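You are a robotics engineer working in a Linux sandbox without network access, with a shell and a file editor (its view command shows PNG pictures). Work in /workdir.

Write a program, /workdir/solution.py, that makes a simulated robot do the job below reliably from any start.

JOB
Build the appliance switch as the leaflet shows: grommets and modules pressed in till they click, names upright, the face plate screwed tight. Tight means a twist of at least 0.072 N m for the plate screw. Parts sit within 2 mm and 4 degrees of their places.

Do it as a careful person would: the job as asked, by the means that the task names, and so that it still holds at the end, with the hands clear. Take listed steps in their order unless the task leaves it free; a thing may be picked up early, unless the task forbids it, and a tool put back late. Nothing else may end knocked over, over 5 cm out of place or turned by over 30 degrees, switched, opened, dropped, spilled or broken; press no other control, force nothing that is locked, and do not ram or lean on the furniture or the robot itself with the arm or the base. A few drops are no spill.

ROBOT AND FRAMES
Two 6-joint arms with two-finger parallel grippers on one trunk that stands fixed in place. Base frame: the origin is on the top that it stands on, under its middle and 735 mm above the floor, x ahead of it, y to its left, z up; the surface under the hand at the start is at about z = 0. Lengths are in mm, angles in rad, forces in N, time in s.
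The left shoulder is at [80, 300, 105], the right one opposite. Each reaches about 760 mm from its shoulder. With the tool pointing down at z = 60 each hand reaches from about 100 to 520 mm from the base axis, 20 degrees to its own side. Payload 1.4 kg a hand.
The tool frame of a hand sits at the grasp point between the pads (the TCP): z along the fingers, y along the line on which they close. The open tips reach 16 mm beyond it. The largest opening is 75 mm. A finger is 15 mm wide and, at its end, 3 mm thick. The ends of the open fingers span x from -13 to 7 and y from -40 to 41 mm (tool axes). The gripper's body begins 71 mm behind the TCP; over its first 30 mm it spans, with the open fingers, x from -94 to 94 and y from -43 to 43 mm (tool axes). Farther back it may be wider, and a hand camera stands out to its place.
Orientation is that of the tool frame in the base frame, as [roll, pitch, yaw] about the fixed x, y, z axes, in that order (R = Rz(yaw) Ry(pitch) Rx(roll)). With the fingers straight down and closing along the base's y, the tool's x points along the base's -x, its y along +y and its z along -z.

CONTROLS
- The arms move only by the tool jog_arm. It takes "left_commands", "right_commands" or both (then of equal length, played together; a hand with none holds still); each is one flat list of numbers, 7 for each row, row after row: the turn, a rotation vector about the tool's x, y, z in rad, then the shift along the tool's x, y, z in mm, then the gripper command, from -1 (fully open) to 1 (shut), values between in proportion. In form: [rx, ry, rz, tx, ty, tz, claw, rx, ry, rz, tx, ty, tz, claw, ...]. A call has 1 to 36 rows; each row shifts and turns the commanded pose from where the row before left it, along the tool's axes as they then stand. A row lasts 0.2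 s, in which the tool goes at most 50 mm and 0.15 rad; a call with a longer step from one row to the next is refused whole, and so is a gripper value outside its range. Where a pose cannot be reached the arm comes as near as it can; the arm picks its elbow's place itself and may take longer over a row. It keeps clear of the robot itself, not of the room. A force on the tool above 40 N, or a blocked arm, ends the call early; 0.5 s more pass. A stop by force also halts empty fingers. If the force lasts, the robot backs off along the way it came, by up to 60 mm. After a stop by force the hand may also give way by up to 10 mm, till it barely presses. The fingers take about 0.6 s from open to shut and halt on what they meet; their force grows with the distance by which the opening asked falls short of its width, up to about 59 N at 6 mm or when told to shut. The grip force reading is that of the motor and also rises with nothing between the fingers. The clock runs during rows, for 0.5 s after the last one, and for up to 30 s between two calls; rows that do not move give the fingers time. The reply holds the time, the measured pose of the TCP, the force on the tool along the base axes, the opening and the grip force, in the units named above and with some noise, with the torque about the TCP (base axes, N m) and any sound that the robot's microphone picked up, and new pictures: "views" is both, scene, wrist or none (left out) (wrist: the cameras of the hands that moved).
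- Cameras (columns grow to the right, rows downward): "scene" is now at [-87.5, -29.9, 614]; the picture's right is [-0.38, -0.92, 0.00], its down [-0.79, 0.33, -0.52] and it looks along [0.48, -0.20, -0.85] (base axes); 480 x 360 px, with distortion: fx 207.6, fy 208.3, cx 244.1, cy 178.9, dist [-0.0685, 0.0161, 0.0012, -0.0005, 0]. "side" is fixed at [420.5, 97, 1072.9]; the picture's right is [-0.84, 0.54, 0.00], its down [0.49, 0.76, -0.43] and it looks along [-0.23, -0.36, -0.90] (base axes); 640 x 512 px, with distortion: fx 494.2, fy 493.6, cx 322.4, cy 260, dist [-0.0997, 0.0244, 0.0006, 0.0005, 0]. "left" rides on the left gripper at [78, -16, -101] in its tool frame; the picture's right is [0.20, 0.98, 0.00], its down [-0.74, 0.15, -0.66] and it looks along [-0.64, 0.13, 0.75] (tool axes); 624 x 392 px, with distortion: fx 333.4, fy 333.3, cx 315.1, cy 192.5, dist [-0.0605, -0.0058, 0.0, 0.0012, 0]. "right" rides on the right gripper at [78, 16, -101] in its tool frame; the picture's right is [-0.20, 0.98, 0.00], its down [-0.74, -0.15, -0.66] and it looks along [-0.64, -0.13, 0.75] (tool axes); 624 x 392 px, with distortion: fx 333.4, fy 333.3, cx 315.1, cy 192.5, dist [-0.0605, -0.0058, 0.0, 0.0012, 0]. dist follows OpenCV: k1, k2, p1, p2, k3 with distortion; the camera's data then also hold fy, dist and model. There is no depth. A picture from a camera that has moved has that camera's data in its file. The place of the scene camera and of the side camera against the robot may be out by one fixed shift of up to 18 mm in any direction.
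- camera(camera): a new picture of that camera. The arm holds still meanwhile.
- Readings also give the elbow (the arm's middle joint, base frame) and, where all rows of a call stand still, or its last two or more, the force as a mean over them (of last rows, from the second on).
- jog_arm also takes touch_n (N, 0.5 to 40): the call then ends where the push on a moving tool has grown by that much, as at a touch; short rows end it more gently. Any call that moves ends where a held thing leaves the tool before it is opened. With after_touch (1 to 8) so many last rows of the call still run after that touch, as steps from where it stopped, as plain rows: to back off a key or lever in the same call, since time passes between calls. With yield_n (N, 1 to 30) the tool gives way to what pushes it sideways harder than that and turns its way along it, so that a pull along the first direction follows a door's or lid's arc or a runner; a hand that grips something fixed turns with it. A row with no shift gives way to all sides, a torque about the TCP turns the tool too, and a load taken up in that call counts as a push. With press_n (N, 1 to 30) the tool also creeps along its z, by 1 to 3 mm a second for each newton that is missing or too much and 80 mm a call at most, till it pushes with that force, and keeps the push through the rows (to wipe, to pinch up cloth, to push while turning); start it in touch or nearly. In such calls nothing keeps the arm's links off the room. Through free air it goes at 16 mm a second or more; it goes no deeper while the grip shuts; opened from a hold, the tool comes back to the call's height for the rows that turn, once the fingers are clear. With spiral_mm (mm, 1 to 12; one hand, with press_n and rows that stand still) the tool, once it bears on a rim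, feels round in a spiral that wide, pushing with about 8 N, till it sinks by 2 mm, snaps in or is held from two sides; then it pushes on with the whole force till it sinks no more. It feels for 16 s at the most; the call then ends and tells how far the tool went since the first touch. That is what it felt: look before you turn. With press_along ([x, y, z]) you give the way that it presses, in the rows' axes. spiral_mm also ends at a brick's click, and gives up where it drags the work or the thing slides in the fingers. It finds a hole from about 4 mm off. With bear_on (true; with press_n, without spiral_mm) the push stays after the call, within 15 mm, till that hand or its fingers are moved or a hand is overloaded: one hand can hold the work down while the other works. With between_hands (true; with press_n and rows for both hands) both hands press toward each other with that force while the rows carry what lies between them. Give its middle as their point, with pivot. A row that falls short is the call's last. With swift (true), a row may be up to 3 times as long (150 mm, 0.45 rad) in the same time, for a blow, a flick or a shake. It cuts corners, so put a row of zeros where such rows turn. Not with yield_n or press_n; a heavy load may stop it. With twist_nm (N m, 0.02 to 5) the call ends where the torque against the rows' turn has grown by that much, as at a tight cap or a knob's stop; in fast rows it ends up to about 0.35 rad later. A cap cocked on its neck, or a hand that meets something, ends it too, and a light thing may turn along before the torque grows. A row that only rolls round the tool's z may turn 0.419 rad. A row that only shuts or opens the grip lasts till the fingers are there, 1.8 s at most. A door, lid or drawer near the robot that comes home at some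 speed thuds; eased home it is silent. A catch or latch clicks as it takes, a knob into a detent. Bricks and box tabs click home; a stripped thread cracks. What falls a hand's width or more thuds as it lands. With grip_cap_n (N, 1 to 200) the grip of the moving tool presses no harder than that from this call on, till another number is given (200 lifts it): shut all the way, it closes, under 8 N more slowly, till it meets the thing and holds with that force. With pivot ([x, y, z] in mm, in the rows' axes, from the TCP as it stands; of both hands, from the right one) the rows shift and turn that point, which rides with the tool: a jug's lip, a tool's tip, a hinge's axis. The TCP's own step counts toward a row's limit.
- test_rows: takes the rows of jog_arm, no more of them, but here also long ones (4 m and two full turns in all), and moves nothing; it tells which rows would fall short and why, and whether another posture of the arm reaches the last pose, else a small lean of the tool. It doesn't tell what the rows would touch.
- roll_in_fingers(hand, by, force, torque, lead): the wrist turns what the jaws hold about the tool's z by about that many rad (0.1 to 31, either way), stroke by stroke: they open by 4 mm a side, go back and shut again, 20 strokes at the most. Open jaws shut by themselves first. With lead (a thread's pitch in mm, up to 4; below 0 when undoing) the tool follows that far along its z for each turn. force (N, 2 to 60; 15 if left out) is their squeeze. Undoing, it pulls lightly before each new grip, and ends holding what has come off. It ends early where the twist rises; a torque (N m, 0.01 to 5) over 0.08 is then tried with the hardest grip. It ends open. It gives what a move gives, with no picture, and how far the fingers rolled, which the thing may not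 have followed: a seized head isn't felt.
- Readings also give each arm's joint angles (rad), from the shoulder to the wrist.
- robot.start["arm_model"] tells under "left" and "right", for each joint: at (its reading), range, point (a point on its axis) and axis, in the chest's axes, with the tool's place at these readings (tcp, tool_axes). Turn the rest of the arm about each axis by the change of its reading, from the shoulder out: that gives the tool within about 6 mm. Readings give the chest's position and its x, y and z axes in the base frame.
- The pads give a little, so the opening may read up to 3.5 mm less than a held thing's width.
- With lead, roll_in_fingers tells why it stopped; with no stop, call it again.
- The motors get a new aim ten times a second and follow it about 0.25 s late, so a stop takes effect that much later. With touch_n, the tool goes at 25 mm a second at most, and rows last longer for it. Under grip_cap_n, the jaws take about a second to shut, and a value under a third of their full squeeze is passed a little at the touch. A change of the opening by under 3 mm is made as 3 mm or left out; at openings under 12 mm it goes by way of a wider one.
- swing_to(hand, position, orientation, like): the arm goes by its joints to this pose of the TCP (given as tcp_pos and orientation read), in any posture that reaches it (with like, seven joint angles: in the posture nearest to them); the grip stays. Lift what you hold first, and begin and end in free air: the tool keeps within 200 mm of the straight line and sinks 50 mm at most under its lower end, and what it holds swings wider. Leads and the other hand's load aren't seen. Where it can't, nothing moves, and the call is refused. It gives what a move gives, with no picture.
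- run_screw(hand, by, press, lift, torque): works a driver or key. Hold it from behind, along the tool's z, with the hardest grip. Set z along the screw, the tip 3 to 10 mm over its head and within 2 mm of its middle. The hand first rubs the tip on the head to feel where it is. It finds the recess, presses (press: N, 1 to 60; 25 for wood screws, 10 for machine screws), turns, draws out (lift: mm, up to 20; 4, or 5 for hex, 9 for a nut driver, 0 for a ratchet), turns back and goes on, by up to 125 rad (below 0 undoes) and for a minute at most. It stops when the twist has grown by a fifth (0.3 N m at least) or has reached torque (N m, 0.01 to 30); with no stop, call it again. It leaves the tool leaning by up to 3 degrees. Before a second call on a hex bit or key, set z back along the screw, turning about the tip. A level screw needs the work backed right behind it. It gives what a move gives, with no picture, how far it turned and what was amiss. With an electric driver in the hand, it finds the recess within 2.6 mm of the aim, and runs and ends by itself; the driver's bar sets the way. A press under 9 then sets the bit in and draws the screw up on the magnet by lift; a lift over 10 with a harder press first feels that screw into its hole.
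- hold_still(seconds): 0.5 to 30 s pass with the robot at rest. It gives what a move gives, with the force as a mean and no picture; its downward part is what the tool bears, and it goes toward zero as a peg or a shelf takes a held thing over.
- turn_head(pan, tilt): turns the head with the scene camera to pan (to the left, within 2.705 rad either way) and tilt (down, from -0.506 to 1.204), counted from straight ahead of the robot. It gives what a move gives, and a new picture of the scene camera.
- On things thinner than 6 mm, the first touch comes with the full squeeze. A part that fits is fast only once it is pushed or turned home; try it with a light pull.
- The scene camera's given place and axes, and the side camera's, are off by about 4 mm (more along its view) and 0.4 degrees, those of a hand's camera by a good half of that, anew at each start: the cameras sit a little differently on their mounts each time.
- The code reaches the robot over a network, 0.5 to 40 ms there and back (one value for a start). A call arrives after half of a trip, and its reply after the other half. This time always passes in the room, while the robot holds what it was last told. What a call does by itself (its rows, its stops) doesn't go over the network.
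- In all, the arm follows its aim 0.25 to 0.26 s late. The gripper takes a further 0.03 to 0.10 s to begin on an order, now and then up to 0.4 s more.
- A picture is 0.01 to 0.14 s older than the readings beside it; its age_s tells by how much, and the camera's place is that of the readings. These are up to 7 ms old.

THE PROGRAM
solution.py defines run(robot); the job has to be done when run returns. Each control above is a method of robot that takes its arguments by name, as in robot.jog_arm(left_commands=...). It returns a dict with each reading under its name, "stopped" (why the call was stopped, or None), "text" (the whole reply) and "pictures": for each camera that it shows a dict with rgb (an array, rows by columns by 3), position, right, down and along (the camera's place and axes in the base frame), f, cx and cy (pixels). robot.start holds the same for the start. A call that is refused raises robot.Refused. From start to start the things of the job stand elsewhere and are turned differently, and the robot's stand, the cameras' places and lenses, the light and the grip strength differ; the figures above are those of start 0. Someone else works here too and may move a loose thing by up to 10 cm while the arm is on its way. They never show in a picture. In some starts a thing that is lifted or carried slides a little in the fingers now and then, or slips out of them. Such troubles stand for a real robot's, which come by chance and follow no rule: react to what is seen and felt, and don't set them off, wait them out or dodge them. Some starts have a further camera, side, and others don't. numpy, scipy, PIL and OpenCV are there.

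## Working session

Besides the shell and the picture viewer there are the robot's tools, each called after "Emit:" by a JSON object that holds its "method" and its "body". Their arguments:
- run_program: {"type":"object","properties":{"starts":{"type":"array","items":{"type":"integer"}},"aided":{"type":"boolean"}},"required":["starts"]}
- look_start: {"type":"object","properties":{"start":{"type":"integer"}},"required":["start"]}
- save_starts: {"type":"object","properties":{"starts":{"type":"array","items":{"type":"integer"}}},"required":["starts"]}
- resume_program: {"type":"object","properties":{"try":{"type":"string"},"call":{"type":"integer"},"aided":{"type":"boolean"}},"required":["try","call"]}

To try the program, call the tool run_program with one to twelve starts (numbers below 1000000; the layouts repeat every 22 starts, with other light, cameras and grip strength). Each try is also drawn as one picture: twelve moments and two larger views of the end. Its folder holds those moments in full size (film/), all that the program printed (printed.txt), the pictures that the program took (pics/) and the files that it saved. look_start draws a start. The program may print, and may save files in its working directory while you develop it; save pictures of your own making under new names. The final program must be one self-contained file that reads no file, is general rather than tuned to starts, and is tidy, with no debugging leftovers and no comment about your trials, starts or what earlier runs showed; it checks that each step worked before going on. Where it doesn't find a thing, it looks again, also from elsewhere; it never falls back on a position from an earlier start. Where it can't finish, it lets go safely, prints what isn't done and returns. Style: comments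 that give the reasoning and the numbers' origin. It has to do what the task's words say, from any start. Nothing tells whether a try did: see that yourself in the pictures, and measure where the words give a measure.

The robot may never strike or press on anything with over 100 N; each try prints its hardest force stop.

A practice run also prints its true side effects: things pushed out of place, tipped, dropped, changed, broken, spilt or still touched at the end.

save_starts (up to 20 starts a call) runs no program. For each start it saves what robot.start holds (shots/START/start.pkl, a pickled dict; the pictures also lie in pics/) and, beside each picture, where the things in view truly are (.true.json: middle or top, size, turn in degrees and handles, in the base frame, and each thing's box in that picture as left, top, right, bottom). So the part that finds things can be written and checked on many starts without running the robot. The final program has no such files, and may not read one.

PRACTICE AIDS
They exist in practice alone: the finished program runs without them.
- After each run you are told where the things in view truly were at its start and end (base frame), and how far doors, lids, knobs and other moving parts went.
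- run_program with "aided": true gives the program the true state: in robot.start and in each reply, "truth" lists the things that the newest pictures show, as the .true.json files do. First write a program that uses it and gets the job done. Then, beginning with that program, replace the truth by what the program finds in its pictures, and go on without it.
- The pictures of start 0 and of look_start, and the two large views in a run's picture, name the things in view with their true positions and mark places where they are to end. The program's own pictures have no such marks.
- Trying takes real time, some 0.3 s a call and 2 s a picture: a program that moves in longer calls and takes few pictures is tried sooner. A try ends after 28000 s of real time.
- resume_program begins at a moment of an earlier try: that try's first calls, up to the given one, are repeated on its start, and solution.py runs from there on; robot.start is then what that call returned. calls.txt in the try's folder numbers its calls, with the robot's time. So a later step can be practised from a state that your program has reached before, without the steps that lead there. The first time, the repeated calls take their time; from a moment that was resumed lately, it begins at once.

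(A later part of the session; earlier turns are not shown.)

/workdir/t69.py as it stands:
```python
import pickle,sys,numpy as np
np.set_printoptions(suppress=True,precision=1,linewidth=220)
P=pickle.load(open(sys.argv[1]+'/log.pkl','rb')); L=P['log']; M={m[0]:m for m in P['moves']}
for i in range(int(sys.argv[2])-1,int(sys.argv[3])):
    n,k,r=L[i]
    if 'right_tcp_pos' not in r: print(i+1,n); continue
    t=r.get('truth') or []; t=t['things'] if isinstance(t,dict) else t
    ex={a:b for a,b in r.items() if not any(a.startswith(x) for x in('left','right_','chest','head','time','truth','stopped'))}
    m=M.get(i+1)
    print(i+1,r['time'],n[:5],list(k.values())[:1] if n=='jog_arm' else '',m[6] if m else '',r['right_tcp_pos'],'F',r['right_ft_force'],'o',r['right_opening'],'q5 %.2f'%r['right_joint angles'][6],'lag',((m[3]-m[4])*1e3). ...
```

```bash
cd /workdir && cat t81.py; python3 - <<'E'
import pickle,numpy as np
L=pickle.load(open('runs/046_start110/log.pkl','rb'))['log']
last={}
for i,(n,k,r) in enumerate(L):
    if i<540 or i>800: continue
    t=r.get('truth') or []
    t=t['things'] if isinstance(t,dict) else t
    s=[(np.round(x['centre'],1).tolist(),x.get('tilt'),x.get('yaw')) for x in t if x['name'].startswith('plate screw') or x['name']=='face plate']
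    if s and s!=last: print(i,n,s); last=s
E
python3 t81.py runs/046_start110 163 164 165 166
```

```text
from t13 import *
r=Run(sys.argv[1]); ims=[]
for n in map(int,sys.argv[2:]):
    v=r.view(n); im=(v.image[:,:,::-1]*255).astype(np.uint8); ims.append(cv2.resize(im,None,fx=1.3,fy=1.3,interpolation=cv2.INTER_CUBIC))
tile(ims,2,'v/a.png')
540 jog_arm [([355.0, -295.0, 64.0], 0, -90.0), ([353.0, -245.0, 89.0], 4, -102.0), ([477.0, -485.0, 21.0], 0, -94.0)]
542 jog_arm [([355.0, -295.0, 64.0], 0, -90.0), ([353.0, -235.0, 92.0], 2, -102.0), ([477.0, -485.0, 21.0], 0, -94.0)]
544 jog_arm [([355.0, -295.0, 64.0], 0, -90.0), ([356.0, -234.0, 87.0], 2, -102.0), ([477.0, -485.0, 21.0], 0, -94.0)]
545 jog_arm [([355.0, -295.0, 64.0], 0, -90.0), ([356.0, -234.0, 86.0], 1, -101.0), ([477.0, -485.0, 21.0], 0, -94.0)]
547 jog_arm [([355.0, -295.0, 64.0], 0, -90.0), ([356.0, -234.0, 86.0], 1, -102.0), ([477.0, -485.0, 21.0], 0, -94.0)]
548 jog_arm [([355.0, -295.0, 64.0], 0, -90.0), ([355.0, -234.0, 85.0], 1, -102.0), ([477.0, -485.0, 21.0], 0, -94.0)]
550 jog_arm [([355.0, -295.0, 64.0], 0, -90.0), ([357.0, -234.0, 87.0], 2, -102.0), ([477.0, -485.0, 21.0], 0, -94.0)]
551 jog_arm [([355.0, -295.0, 64.0], 0, -90.0), ([357.0, -234.0, 88.0], 2, -102.0), ([477.0, -485.0, 21.0], 0, -94.0)]
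552 jog_arm [([355.0, -295.0, 64.0], 0, -90.0), ([356.0, -235.0, 86.0], 1, -102.0), ([477.0, -485.0, 21.0], 0, -94.0)]
554 jog_arm [([355.0, -295.0, 64.0], 0, -90.0), ([356.0, -234.0, 86.0], 1, -102.0), ([477.0, -485.0, 21.0], 0, -94.0)]
555 jog_arm [([355.0, -295.0, 64.0], 0, -90.0), ([356.0, -235.0, 86.0], 1, -102.0), ([477.0, -485.0, 21.0], 0, -94.0)]
557 jog_arm [([355.0, -295.0, 64.0], 0, -90.0), ([356.0, -234.0, 86.0], 1, -102.0), ([477.0, -485.0, 21.0], 0, -94.0)]
558 jog_arm [([355.0, -295.0, 64.0], 0, -90.0), ([355.0, -234.0, 86.0], 1, -102.0), ([477.0, -485.0, 21.0], 0, -94.0)]
559 jog_arm [([355.0, -295.0, 64.0], 0, -90.0), ([356.0, -235.0, 87.0], 2, -102.0), ([477.0, -485.0, 21.0], 0, -94.0)]
560 jog_arm [([355.0, -295.0, 64.0], 0, -90.0), ([356.0, -235.0, 86.0], 1, -102.0), ([477.0, -485.0, 21.0], 0, -94.0)]
561 jog_arm [([355.0, -295.0, 64.0], 0, -90.0), ([355.0, -235.0, 75.0], 1, -102.0), ([477.0, -485.0, 21.0], 0, -94.0)]
563 jog_arm [([355.0, -295.0, 64.0], 0, -90.0), ([355.0, -235.0, 68.0], 2, -102.0), ([477.0, -485.0, 21.0], 0, -94.0)]
566 jog_arm [([355.0, -295.0, 64.0], 0, -90.0), ([355.0, -235.0, 67.0], 0, -102.0), ([477.0, -485.0, 21.0], 0, -94.0)]
571 camera [([355.0, -295.0, 64.0], 0, -90.0), ([477.0, -485.0, 21.0], 0, -94.0)]
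583 jog_arm [([355.0, -295.0, 64.0], 0, -90.0), ([477.0, -485.0, 21.0], 2, -94.0)]
584 jog_arm [([355.0, -295.0, 64.0], 0, -90.0), ([478.0, -486.0, 32.0], 2, -94.0)]
585 jog_arm [([355.0, -295.0, 64.0], 0, -90.0), ([478.0, -485.0, 57.0], 2, -94.0)]
586 swing_to [([355.0, -295.0, 64.0], 0, -90.0), ([478.0, -486.0, 57.0], 2, -94.0)]
587 jog_arm [([355.0, -295.0, 64.0], 0, -90.0), ([149.0, -522.0, 86.0], 17, -130.0)]
589 jog_arm [([355.0, -295.0, 64.0], 0, -90.0), ([354.0, -346.0, 93.0], 1, -72.0)]
590 camera [([355.0, -295.0, 64.0], 0, -90.0), ([355.0, -235.0, 67.0], 0, -102.0), ([354.0, -346.0, 93.0], 1, -72.0)]
591 jog_arm [([355.0, -295.0, 64.0], 0, -90.0), ([355.0, -235.0, 67.0], 0, -102.0), ([353.0, -345.0, 78.0], 4, -72.0)]
593 jog_arm [([355.0, -295.0, 64.0], 0, -90.0), ([355.0, -235.0, 67.0], 0, -102.0), ([353.0, -345.0, 87.0], 4, -72.0)]
594 jog_arm [([355.0, -295.0, 64.0], 0, -90.0), ([355.0, -235.0, 67.0], 0, -102.0), ([353.0, -345.0, 88.0], 4, -72.0)]
596 jog_arm [([355.0, -295.0, 64.0], 0, -90.0), ([355.0, -235.0, 67.0], 0, -102.0), ([354.0, -355.0, 93.0], 1, -72.0)]
598 jog_arm [([355.0, -295.0, 64.0], 0, -90.0), ([355.0, -235.0, 67.0], 0, -102.0), ([356.0, -356.0, 87.0], 2, -72.0)]
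599 jog_arm [([355.0, -295.0, 64.0], 0, -90.0), ([355.0, -235.0, 67.0], 0, -102.0), ([354.0, -356.0, 85.0], 2, -72.0)]
600 jog_arm [([355.0, -295.0, 64.0], 0, -90.0), ([355.0, -235.0, 67.0], 0, -102.0), ([357.0, -357.0, 88.0], 3, -72.0)]
601 jog_arm [([355.0, -295.0, 64.0], 0, -90.0), ([355.0, -235.0, 67.0], 0, -102.0), ([354.0, -356.0, 85.0], 2, -72.0)]
602 jog_arm [([355.0, -295.0, 64.0], 0, -90.0), ([355.0, -235.0, 67.0], 0, -102.0), ([354.0, -357.0, 86.0], 2, -72.0)]
603 jog_arm [([355.0, -295.0, 64.0], 0, -90.0), ([355.0, -235.0, 67.0], 0, -102.0), ([357.0, -356.0, 86.0], 3, -72.0)]
604 jog_arm [([355.0, -295.0, 64.0], 0, -90.0), ([355.0, -235.0, 67.0], 0, -102.0), ([355.0, -356.0, 86.0], 2, -72.0)]
609 jog_arm [([355.0, -295.0, 64.0], 0, -90.0), ([355.0, -235.0, 67.0], 0, -102.0), ([354.0, -355.0, 76.0], 1, -72.0)]
611 jog_arm [([355.0, -295.0, 64.0], 0, -90.0), ([355.0, -235.0, 67.0], 0, -102.0), ([355.0, -355.0, 68.0], 1, -72.0)]
612 camera [([355.0, -295.0, 64.0], 0, -90.0), ([355.0, -235.0, 67.0], 0, -102.0), ([355.0, -355.0, 67.0], 0, -72.0)]
613 jog_arm [([357.0, -301.0, 64.0], 0, -90.0), ([356.0, -241.0, 67.0], 0, -102.0), ([356.0, -360.0, 71.0], 2, -74.0)]
614 jog_arm [([357.0, -301.0, 64.0], 0, -90.0), ([356.0, -241.0, 67.0], 0, -102.0), ([358.0, -362.0, 69.0], 21, -78.0)]
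625 jog_arm [([357.0, -301.0, 64.0], 0, -90.0), ([356.0, -241.0, 66.0], 0, 123.0), ([358.0, -362.0, 69.0], 21, -78.0)]
626 jog_arm [([357.0, -301.0, 64.0], 0, -90.0), ([356.0, -241.0, 67.0], 0, 123.0), ([358.0, -362.0, 69.0], 21, -78.0)]
631 jog_arm [([357.0, -301.0, 64.0], 0, -90.0), ([356.0, -241.0, 66.0], 0, 123.0), ([358.0, -362.0, 69.0], 21, -78.0)]
632 jog_arm [([357.0, -301.0, 64.0], 0, -90.0), ([356.0, -241.0, 66.0], 0, -26.0), ([358.0, -362.0, 69.0], 21, -78.0)]
640 jog_arm [([357.0, -301.0, 64.0], 0, -90.0), ([356.0, -241.0, 66.0], 0, -27.0), ([358.0, -362.0, 69.0], 21, -78.0)]
641 jog_arm [([356.0, -300.0, 64.0], 0, -90.0), ([356.0, -241.0, 66.0], 0, -179.0), ([358.0, -362.0, 69.0], 21, -78.0)]
647 jog_arm [([356.0, -300.0, 64.0], 0, -90.0), ([356.0, -241.0, 66.0], 0, -179.0), ([358.0, -362.0, 69.0], 21, -77.0)]
648 jog_arm [([356.0, -300.0, 64.0], 0, -90.0), ([356.0, -241.0, 66.0], 0, 42.0), ([358.0, -362.0, 69.0], 21, -77.0)]
664 jog_arm [([356.0, -300.0, 64.0], 0, -90.0), ([356.0, -241.0, 65.0], 0, -98.0), ([358.0, -362.0, 69.0], 21, -77.0)]
681 jog_arm [([356.0, -300.0, 64.0], 0, -90.0), ([356.0, -241.0, 65.0], 0, -95.0), ([358.0, -362.0, 69.0], 21, -77.0)]
682 jog_arm [([356.0, -300.0, 64.0], 0, -90.0), ([356.0, -241.0, 65.0], 0, 124.0), ([358.0, -362.0, 69.0], 21, -77.0)]
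683 jog_arm [([356.0, -300.0, 64.0], 0, -90.0), ([356.0, -241.0, 65.0], 0, 123.0), ([358.0, -362.0, 69.0], 21, -77.0)]
691 jog_arm [([356.0, -300.0, 64.0], 0, -90.0), ([356.0, -241.0, 65.0], 0, 123.0), ([357.0, -362.0, 69.0], 16, -73.0)]
692 jog_arm [([356.0, -300.0, 64.0], 0, -90.0), ([356.0, -241.0, 65.0], 0, 123.0), ([357.0, -362.0, 69.0], 16, -72.0)]
697 jog_arm [([356.0, -300.0, 64.0], 0, -90.0), ([356.0, -241.0, 65.0], 0, 123.0), ([356.0, -362.0, 69.0], 16, -71.0)]
702 jog_arm [([356.0, -300.0, 64.0], 0, -90.0), ([356.0, -241.0, 65.0], 0, 123.0), ([356.0, -362.0, 70.0], 18, -73.0)]
703 jog_arm [([356.0, -301.0, 64.0], 0, -90.0), ([356.0, -241.0, 65.0], 0, 123.0), ([357.0, -360.0, 69.0], 15, 139.0)]
704 jog_arm [([356.0, -301.0, 64.0], 0, -90.0), ([356.0, -241.0, 65.0], 0, 123.0), ([355.0, -355.0, 65.0], 0, 139.0)]
705 swing_to [([356.0, -301.0, 64.0], 0, -90.0), ([356.0, -241.0, 65.0], 0, 123.0), ([355.0, -355.0, 62.0], 1, 139.0)]
706 jog_arm [([356.0, -301.0, 64.0], 0, -90.0), ([356.0, -241.0, 65.0], 0, 123.0), ([355.0, -354.0, 62.0], 1, 140.0)]
709 jog_arm [([356.0, -300.0, 64.0], 0, -90.0), ([356.0, -241.0, 65.0], 0, 123.0), ([355.0, -354.0, 62.0], 0, 139.0)]
710 jog_arm [([356.0, -300.0, 64.0], 0, -90.0), ([356.0, -241.0, 65.0], 0, 123.0), ([355.0, -354.0, 62.0], 0, 140.0)]
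711 jog_arm [([356.0, -300.0, 64.0], 0, -90.0), ([356.0, -241.0, 65.0], 0, 123.0), ([355.0, -354.0, 62.0], 0, 146.0)]
738 jog_arm [([356.0, -300.0, 64.0], 0, -90.0), ([356.0, -241.0, 65.0], 0, 123.0), ([355.0, -354.0, 62.0], 0, 149.0)]
739 jog_arm [([356.0, -300.0, 64.0], 0, -90.0), ([356.0, -241.0, 65.0], 0, 123.0), ([355.0, -354.0, 62.0], 1, 175.0)]
740 jog_arm [([356.0, -300.0, 64.0], 0, -91.0), ([356.0, -241.0, 65.0], 0, 122.0), ([354.0, -354.0, 62.0], 0, -175.0)]
761 jog_arm [([356.0, -300.0, 64.0], 0, -91.0), ([356.0, -241.0, 65.0], 0, 122.0), ([355.0, -354.0, 62.0], 0, -147.0)]
762 jog_arm [([355.0, -300.0, 64.0], 0, -90.0), ([356.0, -241.0, 65.0], 0, 122.0), ([355.0, -354.0, 62.0], 0, -150.0)]
763 jog_arm [([355.0, -300.0, 64.0], 0, -90.0), ([356.0, -241.0, 65.0], 0, 122.0), ([356.0, -354.0, 62.0], 0, -113.0)]
764 swing_to [([355.0, -300.0, 64.0], 0, -90.0), ([356.0, -241.0, 65.0], 0, 122.0), ([356.0, -354.0, 62.0], 0, -103.0)]
765 swing_to [([355.0, -300.0, 64.0], 0, -90.0), ([356.0, -241.0, 65.0], 0, 122.0), ([356.0, -354.0, 62.0], 0, -110.0)]
771 jog_arm [([355.0, -300.0, 64.0], 0, -90.0), ([356.0, -241.0, 65.0], 0, 122.0), ([356.0, -354.0, 62.0], 0, -103.0)]
772 jog_arm [([355.0, -300.0, 64.0], 0, -90.0), ([355.0, -240.0, 65.0], 0, -14.0), ([356.0, -353.0, 62.0], 1, -103.0)]
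773 jog_arm [([355.0, -300.0, 64.0], 0, -90.0), ([355.0, -240.0, 65.0], 0, -14.0), ([356.0, -353.0, 62.0], 1, -113.0)]
774 swing_to [([355.0, -300.0, 64.0], 0, -90.0), ([355.0, -240.0, 65.0], 0, -14.0), ([356.0, -353.0, 62.0], 0, -103.0)]
775 jog_arm [([355.0, -300.0, 64.0], 0, -90.0), ([355.0, -240.0, 65.0], 0, -14.0), ([356.0, -353.0, 62.0], 0, -104.0)]
781 jog_arm [([355.0, -300.0, 64.0], 0, -90.0), ([355.0, -240.0, 65.0], 0, -14.0), ([356.0, -353.0, 62.0], 1, -113.0)]
782 jog_arm [([356.0, -300.0, 64.0], 0, -89.0), ([355.0, -240.0, 64.0], 0, -150.0), ([358.0, -353.0, 62.0], 0, -30.0)]
783 jog_arm [([356.0, -300.0, 64.0], 0, -89.0), ([355.0, -240.0, 64.0], 0, -149.0), ([359.0, -353.0, 62.0], 0, -30.0)]
784 swing_to [([356.0, -300.0, 64.0], 0, -89.0), ([355.0, -240.0, 64.0], 0, -149.0), ([359.0, -353.0, 62.0], 1, -35.0)]
789 jog_arm [([356.0, -300.0, 64.0], 0, -89.0), ([355.0, -240.0, 64.0], 0, -149.0), ([359.0, -353.0, 62.0], 0, -30.0)]
790 jog_arm [([356.0, -299.0, 64.0], 0, -89.0), ([355.0, -240.0, 64.0], 0, 62.0), ([359.0, -353.0, 62.0], 0, -77.0)]
791 jog_arm [([356.0, -299.0, 64.0], 0, -89.0), ([355.0, -240.0, 64.0], 0, 62.0), ([359.0, -353.0, 62.0], 0, -69.0)]
792 swing_to [([356.0, -299.0, 64.0], 0, -89.0), ([355.0, -240.0, 64.0], 0, 62.0), ([360.0, -353.0, 62.0], 1, -66.0)]
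793 jog_arm [([356.0, -299.0, 64.0], 0, -89.0), ([355.0, -240.0, 64.0], 0, 62.0), ([360.0, -353.0, 62.0], 0, -68.0)]
```

View /workdir/v/a.png

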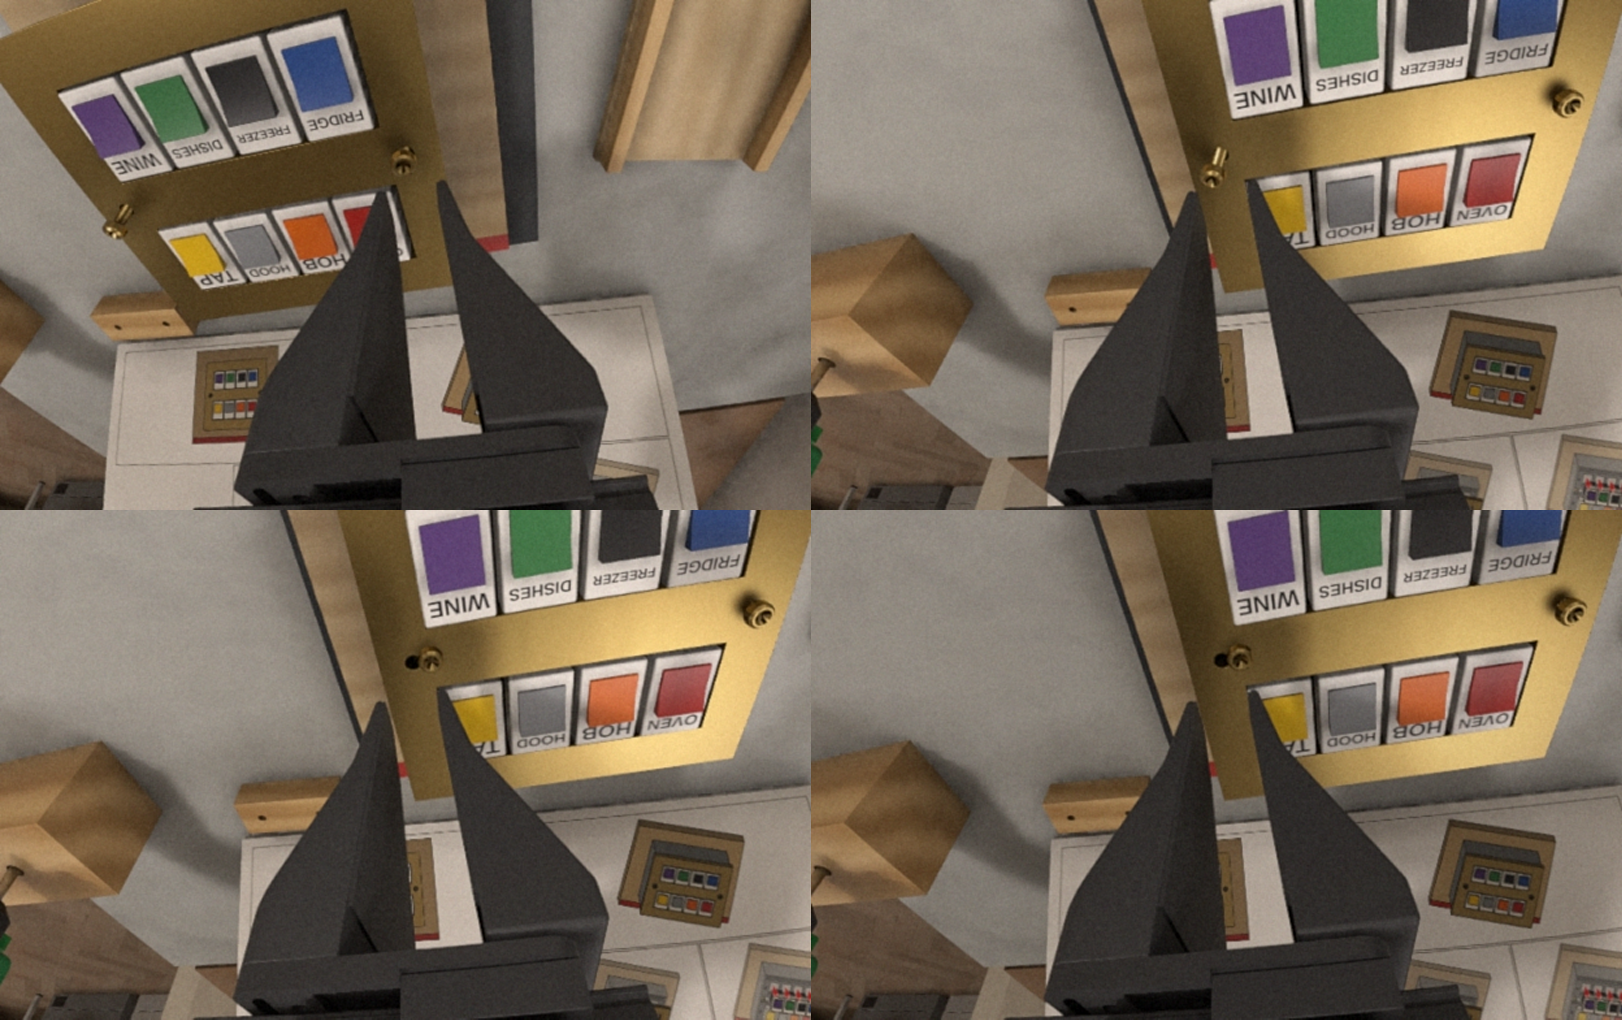

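```bash
cd /workdir && python3 t69.py runs/046_start110 686 712; awk '/== left screw/{p=1} /== right screw/{p=0} p' runs/046_start127/notes.txt | grep -v see_box | cut -c1-130 | head -110
```

```text
686 1209.9 jog_a [] 2 [359.3, -243.4, 103.8] F [-0.4, 0.7, -3.0] o 15.7 q5 1.39 lag [ -1 -12 -18  20  -8   9] [([356.0, -241.0, 65.0], 0), ([358.0, -362.0, 69.0], 21)]  {"right joints allow a turn about the tool's z of": [0.524, -3.665]}
687 1210.6 swing   [359.8, -242.5, 104.1] F [3.4, -0.8, 1.1] o 15.7 q5 1.39 lag  [([356.0, -241.0, 65.0], 0), ([358.0, -362.0, 69.0], 21)]  
688 1214.6 jog_a [] 17 [356.4, -360.1, 112.8] F [-2.3, 0.8, -1.4] o 15.7 q5 -0.14 lag [-4  8 -8  6 -6 -8] [([356.0, -241.0, 65.0], 0), ([358.0, -362.0, 69.0], 21)]  {"right joints allow a turn about the tool's z of": [2.269, -1.92]}
689 camera
690 1219.4 swing   [357.2, -359.6, 112.6] F [-1.3, -0.2, -0.5] o 15.7 q5 -0.14 lag  [([356.0, -241.0, 65.0], 0), ([358.0, -362.0, 69.0], 21)]  
691 1225.6 jog_a [] 28 [355.8, -364.3, 93.3] F [-0.2, -0.1, 2.5] o 15.7 q5 -1.34 lag [  1  10  13 -11  -5   6] [([356.0, -241.0, 65.0], 0), ([358.0, -362.0, 69.0], 21)]  {"right joints allow a turn about the tool's z of": [3.665, -0.698]}
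692 1226.7 jog_a [] 3 [353.8, -363.7, 88.1] F [2.0, -0.7, 3.0] o 15.7 q5 -1.33 lag [-1 15  1 -5 -5  4] [([356.0, -241.0, 65.0], 0), ([357.0, -362.0, 69.0], 16)]  {"right joints allow a turn about the tool's z of": [3.665, -0.698]}
693 1227.7 jog_a [] 2 [353.6, -363.6, 88.5] F [3.3, -0.1, -0.2] o 15.7 q5 -1.33 lag [ -3 -17   1  -6  -6   4] [([356.0, -241.0, 65.0], 0), ([357.0, -362.0, 69.0], 16)]  {"right joints allow a turn about the tool's z of": [3.665, -0.698]}
694 1228.6 jog_a [] 2 [353.6, -363.6, 88.5] F [2.9, -0.6, 0.0] o 15.7 q5 -1.33 lag [ -2 -18   1  -6  -5   4] [([356.0, -241.0, 65.0], 0), ([357.0, -362.0, 69.0], 16)]  {"right joints allow a turn about the tool's z of": [3.665, -0.698]}
695 1229.5 jog_a [] 2 [353.7, -364.5, 90.9] F [4.3, -0.4, 0.1] o 15.7 q5 -1.33 lag [  1 -11   1  -5  -5   4] [([356.0, -241.0, 65.0], 0), ([357.0, -362.0, 69.0], 16)]  {"right joints allow a turn about the tool's z of": [3.665, -0.698]}
696 1230.5 jog_a [] 2 [353.5, -364.3, 90.4] F [0.6, -0.4, 1.3] o 15.7 q5 -1.33 lag [ 1 11  0 -5 -3  2] [([356.0, -241.0, 65.0], 0), ([357.0, -362.0, 69.0], 16)]  {"right joints allow a turn about the tool's z of": [3.665, -0.698]}
697 1231.2 swing   [353.6, -364.2, 90.6] F [0.4, 0.5, 0.2] o 15.7 q5 -1.33 lag  [([356.0, -241.0, 65.0], 0), ([357.0, -362.0, 69.0], 16)]  
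698 1234.1 jog_a [] 12 [354.1, -364.2, 90.7] F [-0.2, -0.3, 1.7] o 15.7 q5 -1.33 lag [ 0  9  5 -7 -3  4] [([356.0, -241.0, 65.0], 0), ([356.0, -362.0, 69.0], 16)]  {"right joints allow a turn about the tool's z of": [3.665, -0.698]}
699 1235.1 jog_a [] 2 [354.4, -364.0, 90.2] F [-1.2, -0.1, 2.2] o 15.7 q5 -1.33 lag [ 0 14  3 -3 -4  4] [([356.0, -241.0, 65.0], 0), ([356.0, -362.0, 69.0], 16)]  {"right joints allow a turn about the tool's z of": [3.665, -0.698]}
700 1236.0 jog_a [] 2 [354.4, -364.0, 90.2] F [1.2, -0.4, 1.2] o 15.7 q5 -1.33 lag [ 0 14  3 -3 -4  4] [([356.0, -241.0, 65.0], 0), ([356.0, -362.0, 69.0], 16)]  {"right joints allow a turn about the tool's z of": [3.665, -0.698]}
701 1236.9 jog_a [] 2 [353.8, -364.3, 87.8] F [-2.5, 0.7, 0.1] o 15.7 q5 -1.33 lag [ 1  7  3 -5 -3  4] [([356.0, -241.0, 65.0], 0), ([356.0, -362.0, 69.0], 16)]  {"right joints allow a turn about the tool's z of": [3.665, -0.698]}
702 1237.9 jog_a [] 2 [353.7, -364.1, 89.3] F [7.3, -0.7, 3.2] o 15.7 q5 -1.33 lag [ 0 -8 -1 -2 -5  4] [([356.0, -241.0, 65.0], 0), ([356.0, -362.0, 69.0], 16)]  {"right joints allow a turn about the tool's z of": [3.665, -0.698]}
703 1238.8 jog_a [] 1 [353.5, -364.3, 89.3] F [1.4, 1.0, -0.8] o 7.7 q5 -1.33 lag [ 1 -8 -1 -2 -3  4] [([356.0, -241.0, 65.0], 0), ([356.0, -362.0, 70.0], 18)]  {"right joints allow a turn about the tool's z of": [3.665, -0.698]}
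704 1252.0 jog_a [0.08] 33 [358.7, -362.4, 87.9] F [-0.1, 1.2, 1.2] o 7.7 q5 1.00 lag [-5 -8  2  0  3  8] [([356.0, -241.0, 65.0], 0), ([357.0, -360.0, 69.0], 15)]  {"right joints allow a turn about the tool's z of": [1.047, -3.316]}
705 1252.9 jog_a [] 1 [358.6, -362.4, 88.0] F [2.2, -0.1, 0.4] o 15.7 q5 1.00 lag [-5 -8  2  0  3  8] [([356.0, -241.0, 65.0], 0), ([355.0, -355.0, 65.0], 0)]  {"right joints allow a turn about the tool's z of": [1.047, -3.316]}
706 1253.7 swing   [358.5, -361.9, 87.9] F [-0.9, 1.1, -1.8] o 15.7 q5 1.00 lag  [([356.0, -241.0, 65.0], 0), ([355.0, -355.0, 62.0], 1)]  
707 1261.4 jog_a []  [356.7, -364.1, 95.9] F [4.3, 0.0, 1.1] o 15.7 q5 -1.53 lag  [([356.0, -241.0, 65.0], 0), ([355.0, -354.0, 62.0], 1)]  {"right joints allow a turn about the tool's z of": [3.84, -0.349]}
708 1263.4 jog_a [] 43 [354.6, -364.4, 91.6] F [-0.1, 0.7, 2.6] o 15.7 q5 -1.34 lag [ 1 10  7 -8  4  6] [([356.0, -241.0, 65.0], 0), ([355.0, -354.0, 62.0], 1)]  {"right joints allow a turn about the tool's z of": [3.665, -0.698]}
709 1264.3 jog_a [] 2 [353.7, -363.8, 88.6] F [-1.0, -0.2, 1.1] o 15.7 q5 -1.34 lag [-1 13  1 -5  4  6] [([356.0, -241.0, 65.0], 0), ([355.0, -354.0, 62.0], 1)]  {"right joints allow a turn about the tool's z of": [3.665, -0.698]}
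710 1265.2 jog_a [] 1 [353.4, -364.2, 88.2] F [-0.9, 1.4, 1.5] o 0.0 q5 -1.33 lag [ 1 10  2 -6  2  2] [([356.0, -241.0, 65.0], 0), ([355.0, -354.0, 62.0], 0)]  {"right joints allow a turn about the tool's z of": [3.665, -0.698]}
711 1266.2 jog_a [] 1 [353.4, -364.3, 88.1] F [-1.5, 0.0, 0.9] o 16.0 q5 -1.33 lag [ 0 10  1 -5  2  2] [([356.0, -241.0, 65.0], 0), ([355.0, -354.0, 62.0], 0)]  {"right joints allow a turn about the tool's z of": [3.665, -0.698]}
712 1267.3 jog_a [] 3 [353.6, -363.9, 97.9] F [-0.4, 0.8, -2.2] o 16.0 q5 -1.33 lag [  0 -13 -15  16   3   2] [([356.0, -241.0, 65.0], 0), ([355.0, -354.0, 62.0], 0)]  {"right joints allow a turn about the tool's z of": [3.665, -0.698]}
[512 v139 828s] == left screw call 512
[512 v139 828s]   plan_grasp [ 504. -476.   12.] yaw 11 z [ 0.   -0.3  -0.96] aside 0 open 23 room 2.6
[514 v140 836s]   confirm screw block 0.98/1.0 [  1.8   0.8   1.6  -6.7 -16.1   3. ] 
[516 v141 837s]   confirm screw block 0.98/0.9 [ -1.    0.6  -0.3  -7.7 -13.9  -1.4] 
[521 v142 848s]   confirm screw block 0.94/1.0 [ -0.3  -0.4  -0.4  -7.8 -14.9  -1. ] 
[527 v143 854s]   confirm screw block 0.93/0.9 [ -0.3   0.4  -0.5  -6.  -16.3   2. ] 
[528 v143 855s]   shut_on 7.80 49.80 held [ 4.7 -0.  27.8] off 0.16
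[533 v144 865s]   find_held 0.85 n3 [  0.2  -1.1  -0.2 -64.5 -15.    4.5] 7.80
[533 v144 865s]   pick_screw done
[537 v146 876s]   see_entry [ -2.8 -10.4  -1.5 -15.4  47.5  -3.8]
[540 v146 883s]   feel_plate [ 1.19 -0.54 -1.47]
[561 v150 938s]   line_up [  2.    0.3   8.2   8.2 -49.4   0.9] shift [0. 0.]
[563 v151 944s]   see_entry [ -0.7  -0.   -3.6  -1.8 -10.5   1.7]
[565 v152 950s]   see_entry [-1.3 -0.1 -8.5 -5.8  6.3  1.8]
[567 v153 956s]   see_entry [-1.1 -0.1 -8.6 -7.6 10.7  2.2]
[570 v153 963s]   enter on the rim 8.00
[570 v153 963s]   insert done
[578 v156 981s]   line_up [  2.    0.    7.7   6.8 -47.2  -0.4] shift [ 0.34 -0.14]
[580 v157 986s]   see_entry [-0.9  0.2 -4.1 -1.3 -6.1  0.1]
[582 v158 993s]   see_entry [-1.3  0.1 -8.5 -5.9 13.6  0.8]
[584 v159 998s]   see_entry [-1.2  0.1 -8.6 -6.1 13.   0.9]
[587 v159 1005s]   enter on the rim 8.00
[587 v159 1005s]   insert done
[599 v163 1038s]   line_up [  1.6   0.5   8.1   5.9 -50.5   2.7] shift [0.02 0.16]
[601 v164 1044s]   see_entry [-1.4  0.5 -4.2 -3.5 -7.7  3.5]
[603 v165 1050s]   see_entry [-1.4  0.4 -8.5 -8.  14.   3.1]
[605 v166 1055s]   see_entry [-1.3  0.5 -8.6 -8.9 13.8  2.6]
[608 v166 1062s]   enter on the rim 8.00
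[608 v166 1062s]   insert done
[617 v169 1086s]   line_up [  2.1  -0.5   8.   14.1 -48.   -0. ] shift [ 0.42 -0.78]
[619 v170 1092s]   see_entry [-0.4 -0.6 -3.5  5.1 -8.5 -1.2]
[621 v171 1098s]   see_entry [-1.  -0.7 -8.5 -0.1 11.6 -0.1]
[623 v172 1104s]   see_entry [-0.8 -0.8 -8.5  0.2 11.7 -0.4]
[623 v172 1104s]   !! enter it keeps standing on the rim
[628 v173 1115s]   find_held 0.88 n3 [-0.3  0.1  0.1 14.  15.   1.1] 7.80
[632 v175 1126s]   see_entry [  0.4  -9.5  -1.7 -17.   47.1  -6.6]
[635 v175 1133s]   feel_plate [ 1.4  -0.6  -1.69]
[652 v179 1180s]   line_up [  2.3   1.    7.7   7.4 -46.8  -1.1] shift [0.77 0.5 ]
[654 v180 1186s]   see_entry [ -0.5   1.   -2.4  -1.2 -13.1   0.2]
[656 v181 1191s]   see_entry [-1.4  0.9 -8.4 -5.2  7.9  0.1]
[658 v182 1196s]   see_entry [-1.4  0.8 -8.5 -6.   7.7  0.1]
[661 v182 1203s]   enter on the rim 8.00
[661 v182 1203s]   insert done
[678 v185 1249s]   line_up [  1.5  -0.    8.1  12.9 -48.3   1.6] shift [-0.59 -0.27]
[680 v186 1255s]   see_entry [-1.3  0.4 -3.2  5.3 -8.4  1.7]
[682 v187 1261s]   see_entry [-1.9  0.4 -8.4  1.1  9.8  1.8]
[684 v188 1266s]   see_entry [-1.7  0.4 -8.4  0.4 12.6  0.8]
[687 v188 1273s]   enter on the rim 8.00
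[687 v188 1273s]   insert done
[697 v191 1301s]   line_up [  2.8  -0.4   8.3   7.9 -52.1  -1.1] shift [ 1.12 -0.65]
[699 v192 1307s]   see_entry [-0.3 -0.3 -4.3 -1.2 -9.  -0.9]
[701 v193 1312s]   see_entry [-0.4 -0.1 -9.  -4.5  6.4 -1.4]
[703 v194 1317s]   see_entry [-0.3 -0.  -9.3 -4.9  5.7 -0.7]
[706 v194 1323s]   enter on the rim 8.00
[706 v194 1323s]   insert done
[727 v198 1382s]   line_up [  2.6   1.    8.3   5.9 -51.3  -0.7] shift [0.5  0.75]
[729 v199 1384s]   see_entry [-1.3  0.8 -4.6 -4.7 -5.5 -2. ]
[731 v200 1388s]   see_entry [-1.6  0.7 -8.4 -8.5 10.4 -2.1]
[733 v201 1393s]   see_entry [-1.6  0.7 -8.5 -9.1 10.5 -1.7]
[733 v201 1393s]   !! enter it keeps standing on the rim
[738 v202 1403s]   find_held 0.85 n3 [-0.  -0.2 -0.  -5.9 -4.   1.1] 7.80
[742 v204 1413s]   see_entry [ -2.2 -10.2  -1.7 -16.3  49.7  -3.8]
[745 v204 1419s]   feel_plate [ 1.4  -0.61 -1.72]
[764 v208 1469s]   line_up [  1.5  -1.1   8.4   9.  -52.6   1. ] shift [-0.26 -1.17]
[766 v209 1474s]   see_entry [ -1.6  -1.   -1.8   1.1 -14.1   1.5]
[768 v210 1479s]   see_entry [-1.6 -0.9 -8.4 -3.4  7.3  1.1]
[770 v211 1484s]   see_entry [-1.7 -1.  -8.3 -3.2  6.4  1.6]
[773 v211 1490s]   enter on the rim 8.00
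[773 v211 1490s]   insert done
[784 v214 1519s]   line_up [  2.8   0.9   7.    8.7 -47.7  -1.8] shift [1.41 0.35]
[786 v215 1524s]   see_entry [-0.5  0.9 -4.4  0.5 -9.2 -1.3]
[788 v216 1528s]   see_entry [-0.9  0.9 -8.5 -3.1  7.3 -2.4]
[790 v217 1533s]   see_entry [-0.9  0.9 -8.5 -3.2  8.1 -2.4]
[793 v217 1540s]   enter on the rim 8.00
[793 v217 1540s]   insert done
[816 v221 1605s]   line_up [  1.1  -0.3   8.    2.4 -49.4  -1.8] shift [-0.92  0.38]
[818 v222 1606s]   see_entry [-1.7 -0.2 -4.3 -6.5 -9.5 -2. ]
[820 v223 1611s]   see_entry [ -1.7  -0.1  -8.5 -11.7   8.2  -2.1]
[822 v224 1616s]   see_entry [ -1.7  -0.1  -8.5 -12.3   7.2  -2.3]
[825 v224 1622s]   enter on the rim 8.00
[825 v224 1622s]   insert done
[836 v226 1650s]   line_up [  2.6  -1.    6.8   6.7 -43.7   2.2] shift [ 0.94 -1.43]
[838 v227 1655s]   see_entry [-0.6 -0.7 -5.5 -1.3 -2.4  2.3]
[840 v228 1660s]   see_entry [-0.9 -0.8 -8.5 -4.4  9.4  3.2]
[842 v229 1665s]   see_entry [-0.9 -0.7 -8.5 -4.8  8.8  2.8]
[842 v229 1665s]   !! enter it keeps standing on the rim
[847 v230 1675s]   find_held 0.96 n3 [-0.2  0.1  0.1 15.4  4.5  0.5] 7.80
[851 v232 1684s]   see_entry [ -1.2  -9.5  -1.8 -17.2  48.1  -2.9]
[854 v232 1691s]   feel_plate [ 1.56 -0.66 -1.83]
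[861 v235 1708s]   line_up [  2.5   1.9   8.3   9.4 -49.4   3.6] shift [0.77 1.29]
[863 v236 1713s]   see_entry [  0.1   2.   -0.1   3.  -21.6   4. ]
[865 v237 1718s]   see_entry [  0.2   2.   -0.2   2.1 -19.2   4.2]
[868 v237 1724s]   enter on the rim 0
[868 v237 1724s]   insert done
[885 v241 1771s]   line_up [  1.9   0.6   8.4  16.8 -47.8  -5.2] shift [ 0.13 -0.05]
[887 v242 1773s]   see_entry [-1.2  0.3 -4.8  5.5 -1.  -4.6]
[889 v243 1778s]   see_entry [-1.7  0.2 -8.4  1.9 10.7 -4.7]
[891 v244 1783s]   see_entry [-1.7  0.2 -8.4  1.9 10.2 -9.6]
[894 v244 1789s]   enter on the rim 8.00
[894 v244 1789s]   insert done
[905 v246 1816s]   line_up [  1.9   0.5   8.4   4.3 -49.4  -4.2] shift [-0.08  0.2 ]
[907 v247 1822s]   see_entry [-1.5  0.9 -4.3 -4.  -6.4 -3.7]
[909 v248 1826s]   see_entry [-2.   0.8 -8.4 -9.2 12.3 -3.5]
[911 v249 1832s]   see_entry [ -1.9   0.9  -8.4 -10.7  12.7  -3.5]
[914 v249 1838s]   enter on the rim 8.00
[914 v249 1838s]   insert done
[922 v252 1859s]   line_up [  2.2  -0.6   7.8  10.9 -47.7   2.3] shift [ 0.33 -0.74]
[924 v253 1864s]   see_entry [-0.7 -0.5 -3.6  2.4 -9.3  2. ]
[926 v254 1869s]   see_entry [-1.4 -0.6 -8.4 -1.9  7.9  2.7]
[928 v255 1874s]   see_entry [-1.4 -0.6 -8.4 -1.1  7.8  1.9]
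```

```bash
cd /workdir && python3 t69.py runs/046_start110 608 617 | cut -c1-210; python3 t69.py runs/046_start110 560 568 | cut -c1-210; awk '/== hood module/{p=1} p' runs/046_start117/notes.txt | cut -c1-150 | head -64
```

```text
608 1010.3 jog_a [] 11 [352.3, -355.0, 103.9] F [-2.3, 1.3, -1.5] o 7.7 q5 0.06 lag [-1 -2 -2  1  0  1] [([355.0, -235.0, 67.0], 0), ([355.0, -356.0, 86.0], 2)]  {"right joints allow a turn about the tool's z o
609 camera
610 1012.3 jog_a [] 6 [352.0, -354.7, 93.5] F [-1.1, 0.2, 1.8] o 7.7 q5 0.06 lag [-1 14 -3  1  0  2] [([355.0, -235.0, 67.0], 0), ([354.0, -355.0, 76.0], 1)]  {"right joints allow a turn about the tool's z of":
611 camera
612 1017.9 jog_a [] 5 [352.5, -355.1, 85.1] F [-4.2, 1.0, -2.7] o 7.7 q5 0.06 lag [ 1  8  2 -1  1  2] [([355.0, -235.0, 67.0], 0), ([355.0, -355.0, 68.0], 1)]  {"right joints allow a turn about the tool's z of"
613 camera
614 1023.5 jog_a [] 2 [354.4, -358.5, 88.8] F [-0.8, -0.2, 0.8] o 7.7 q5 0.06 lag [  1   3   5   2 -15   4] [([356.0, -241.0, 67.0], 0), ([356.0, -360.0, 71.0], 2)]  {"right joints allow a turn about the tool's
615 1024.4 jog_a [] 1 [354.5, -358.3, 88.8] F [-0.9, 0.9, 0.0] o 19.7 q5 0.06 lag [  1   3   5   2 -15   4] [([356.0, -241.0, 67.0], 0), ([358.0, -362.0, 69.0], 21)]  {"right joints allow a turn about the tool'
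616 1025.5 jog_a [] 3 [355.9, -358.2, 100.8] F [-2.5, 0.4, -2.6] o 19.7 q5 0.06 lag [  0 -13  -7  11  -9   5] [([356.0, -241.0, 67.0], 0), ([358.0, -362.0, 69.0], 21)]  {"right joints allow a turn about the too
617 1026.5 jog_a [] 2 [356.3, -357.9, 110.9] F [-2.5, -0.3, -4.0] o 19.7 q5 0.06 lag [ -1 -13 -11  12  -9   4] [([356.0, -241.0, 67.0], 0), ([358.0, -362.0, 69.0], 21)]  {"right joints allow a turn about the to
560 920.3 jog_a [] 11 [353.2, -233.9, 105.5] F [0.3, -0.4, 0.2] o 7.8 q5 0.48 lag [ 2  1 -3  0 -1  1] [([356.0, -235.0, 87.0], 2), ([477.0, -485.0, 21.0], 0)]  {"right joints allow a turn about the tool's z of"
561 923.0 jog_a [] 11 [352.8, -233.8, 104.7] F [1.3, 0.3, 1.0] o 7.8 q5 0.47 lag [ 4  1 -4  0  3  5] [([356.0, -235.0, 86.0], 1), ([477.0, -485.0, 21.0], 0)]  {"right joints allow a turn about the tool's z of":
562 924.7 jog_a [] 6 [352.0, -232.9, 93.9] F [-1.4, -1.4, 0.1] o 7.8 q5 0.48 lag [ 1 13 -3 -2  2  1] [([355.0, -235.0, 75.0], 1), ([477.0, -485.0, 21.0], 0)]  {"right joints allow a turn about the tool's z of":
563 camera
564 930.3 jog_a [] 5 [352.5, -232.5, 86.7] F [-1.4, -0.1, 0.7] o 7.8 q5 0.48 lag [ 0 18 -4  2  1  1] [([355.0, -235.0, 68.0], 2), ([477.0, -485.0, 21.0], 0)]  {"right joints allow a turn about the tool's z of":
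565 camera
566 935.3 jog_a [] 2 [352.4, -232.6, 86.7] F [-3.1, -0.8, -1.6] o 7.8 q5 0.48 lag [ 0  0 -1 -2  2  3] [([355.0, -235.0, 68.0], 2), ([477.0, -485.0, 21.0], 0)]  {"right joints allow a turn about the tool's z of"
567 936.3 jog_a [] 1 [352.5, -232.8, 86.8] F [-0.7, -0.7, -0.8] o 19.8 q5 0.48 lag [ 2  0 -1 -2  2  3] [([355.0, -235.0, 67.0], 0), ([477.0, -485.0, 21.0], 0)]  {"right joints allow a turn about the tool's z of
568 937.4 jog_a [] 3 [353.0, -233.6, 98.3] F [-3.5, -0.1, -4.3] o 19.8 q5 0.48 lag [  4 -10 -10   9   1   3] [([355.0, -235.0, 67.0], 0), ([477.0, -485.0, 21.0], 0)]  {"right joints allow a turn about the tool'
[254 v69 430s] == hood module call 254
[254 v69 430s]   plan_grasp [ 384. -610.    2.] yaw -68 z [ 0. -0. -1.] aside 0 open 52 room 13.0
[256 v70 435s]   confirm module 0.96/1.0 [  0.9   1.6   0.4 -14.8  -0.8  10.4] [0.45 0.45 0.46]
[256 v70 435s]   plan_grasp [ 385. -608.    2.] yaw -68 z [ 0. -0. -1.] aside 0 open 52 room 12.1
[258 v71 437s]   confirm module 0.92/1.0 [ -0.3   0.    1.1 -16.3  -1.2  -4.6] [0.43 0.43 0.45]
[265 v72 445s]   confirm module 0.79/1.0 [ -1.3   1.9   0.7 -14.2  -2.9  -2.6] [0.44 0.46 0.47]
[271 v73 451s]   confirm module 0.80/1.0 [  0.1   0.1  -0.5 -13.   -1.4  -1. ] [0.45 0.46 0.47]
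[277 v74 457s]   confirm module 0.80/1.0 [  0.4  -0.4   0.3 -18.   -1.1   2.1] [0.44 0.46 0.47]
[278 v74 458s]   shut_on 37.10 54.70 held [-0.2  0.  33.2] off -1.16
[281 v75 460s]   find_held 0.79 n1 [ -0.2   0.3  -0.3 -22.6   2.   -2.2] 37.10
[281 v75 460s]   pick done
[283 v76 466s]   held 0.77 [ 0.   0.3  0.1  9.1 -1.   1.3] 37.10
[283 v76 466s]   see_box [0.81] [0.2 0.3 0.4 0.4 2.  4.6]
[292 v77 488s]   held 0.72 [ 0.1  0.1  0.2  0.3 -2.6 -1.3] 37.00
[292 v77 488s]   see_box [0.59, 0.55, 0.75, 0.44, 0.77, 0.77, 0.64, 0.54] [ 0.2 -0.3  0.4  2.1  1.9  2.7]
[300 v78 509s]   held 0.77 [-0.1 -0.  -0.2  1.6  1.1  3.2] 37.00
[300 v78 509s]   see_box [0.58, 0.75, 0.75, 0.61, 0.76, 0.76, 0.53, 0.67] [ 0.6 -1.1  0.5 -0.6  0.6  2.4]
[302 v79 514s]   held 0.72 [ 0.1 -0.   0.  -0.9 -1.5  0.1] 37.00
[302 v79 514s]   see_box [0.57, 0.73, 0.76, 0.45, 0.77, 0.77, 0.51, 0.65] [ 0.3 -0.9  0.5  0.1  2.5  3.1]
[302 v79 514s]   line_up [  1.   -0.    8.2  -6.1 -26.4   1.9] shift [0. 0.]
[304 v80 518s]   see_box [0.58, 0.51, 0.5, 0.4, 0.76, 0.76, 0.63, 0.5] [-0.3 -0.2  0.3  0.1  7.1  3.2]
[304 v80 518s]   see_entry [-0.3 -0.1 -2.9  0.1  7.   1. ]
[313 v80 530s]   press [-0.1  0.4  1.  -6.  -5.3 -1.2]  F 34.40
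[317 v80 534s]   insert done
[318 v81 534s]   see_box [0.78, 0.57, 0.74, 0.79, 0.77, 0.76, 0.61, 0.5] [0.4 0.5 0.6 1.3 2.7 4.5]
[320 v82 539s]   see_box [0.51, 0.48, 0.5, 0.37, 0.73, 0.74, 0.49, 0.48] [-0.5  0.3  0.8  3.5 -0.6  8.3]
[322 v83 546s]   see_box [0.81] [-0.2  0.1  0.1  0.2 -1.   6.5]
[322 v83 546s]   sits False 0.95/0.7 [  0.8  -0.1   1.4 -20.2   0.1  -4.8]
[322 v83 546s]   plan_grasp [ 393. -306.   40.] yaw -90 z [ 0. -0. -1.] aside 0 open 52 room 62.3
[324 v84 553s]   !! confirm from close by, the module lies the other way round
[326 v85 554s]   see_box [0.6, 0.61, 0.67, 0.46, 0.77, 0.77, 0.65, 0.51] [ 0.2 -0.7  0.6  1.1 -0.5  1.4]
[328 v86 559s]   see_box [0.75, 0.48, 0.71, 0.78, 0.76, 0.75, 0.49, 0.54] [ 0.1  1.2  0.9  7.4 -1.5  8.3]
[330 v87 566s]   see_box [0.83] [-0.2  0.3  0.1  1.6 -0.5  6.1]
[330 v87 566s]   sits False 0.95/0.7 [  0.5  -0.3   1.7 -24.1   5.   -2.7]
[330 v87 566s]   plan_grasp [ 393. -306.   41.] yaw -90 z [ 0. -0. -1.] aside 0 open 52 room 62.5
[332 v88 573s]   !! confirm from close by, the module lies the other way round
[334 v89 574s]   see_box [0.78] [ 0.6 -0.5  0.6  1.8  1.5  0.8]
[336 v90 577s]   see_box [0.72, 0.47, 0.69, 0.75, 0.74, 0.74, 0.49, 0.54] [ 0.1  1.1  0.8  6.5 -1.5  7.4]
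[338 v91 584s]   see_box [0.81] [-0.2  0.2 -0.1  1.3 -0.1  7.1]
[338 v91 584s]   sits False 0.98/0.7 [  0.7  -0.4   1.6 -26.5   2.5  -1.4]
[338 v91 584s]   plan_grasp [ 393. -306.   40.] yaw -89 z [ 0. -0. -1.] aside 0 open 52 room 62.2
[340 v92 591s]   !! confirm from close by, the module lies the other way round
[342 v93 592s]   see_box [0.8] [ 0.3 -0.6  0.6  2.1 -0.3  1.3]
[344 v94 595s]   see_box [0.75, 0.51, 0.77, 0.77, 0.75, 0.76, 0.49, 0.55] [ 0.2  1.3  0.7  7.3 -1.4  7. ]
[346 v95 602s]   see_box [0.83] [-0.5 -0.   0.1 -0.1  0.5  5.7]
[346 v95 602s]   sits False 0.93/0.7 [  0.6  -0.4   1.7 -26.3   2.9  -3.1]
[346 v95 602s]   plan_grasp [ 393. -306.   41.] yaw -90 z [ 0. -0. -1.] aside 0 open 52 room 62.5
[348 v96 609s]   !! confirm from close by, the module lies the other way round
[350 v97 610s]   see_box [0.63, 0.56, 0.52, 0.45, 0.78, 0.78, 0.63, 0.44] [-0.  -0.8  0.3 -0.1  0.6  1.8]
[352 v98 615s]   see_box [0.49, 0.54, 0.77, 0.7, 0.74, 0.74, 0.49, 0.56] [ 0.3  0.8  0.7  6.3 -1.4  8. ]
[354 v99 622s]   see_box [0.8] [-0.1  0.7 -0.2  2.7 -0.4  5.7]
[354 v99 622s]   sits False 0.95/0.7 [  0.6  -0.2   1.6 -23.1   3.4  -2.3]
[354 v99 622s]   plan_grasp [ 393. -306.   40.] yaw -90 z [ 0. -0. -1.] aside 0 open 52 room 62.1
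[356 v100 629s]   !! confirm from close by, the module lies the other way round
[358 v101 630s]   see_box [0.78] [ 0.4 -0.3  0.5  1.5  1.2  1.9]
[360 v102 633s]   see_box [0.69, 0.56, 0.69, 0.5, 0.77, 0.77, 0.51, 0.53] [-0.1  1.   0.9  7.3 -0.1  8. ]
[362 v103 640s]   see_box [0.81] [ 0.1  0.1  0.2  1.  -1.9  4.7]
[362 v103 640s]   sits False 0.95/0.7 [  0.4  -0.4   1.7 -26.1   7.7  -0.9]
[362 v103 640s]   plan_grasp [ 393. -306.   41.] yaw -90 z [ 0. -0. -1.] aside 0 open 52 room 62.7
[364 v104 647s]   !! confirm from close by, the module lies the other way round
[366 v105 648s]   see_box [0.79] [ 0.3 -0.7  0.5  3.  -0.6 -0.7]
[368 v106 650s]   see_box [0.74, 0.53, 0.75, 0.8, 0.79, 0.79, 0.5, 0.56] [ 0.3  1.4  0.9  8.8 -1.5  7.6]
[370 v107 658s]   see_box [0.82] [-0.1  0.   0.1  0.5 -0.7  8.5]
[370 v107 658s]   sits False 0.95/0.7 [  0.5  -0.2   1.7 -21.6   4.6  -3.4]
```

```bash
cd /workdir && python3 t81.py runs/046_start110 161 162 149 150
```

```text
(no output)
```

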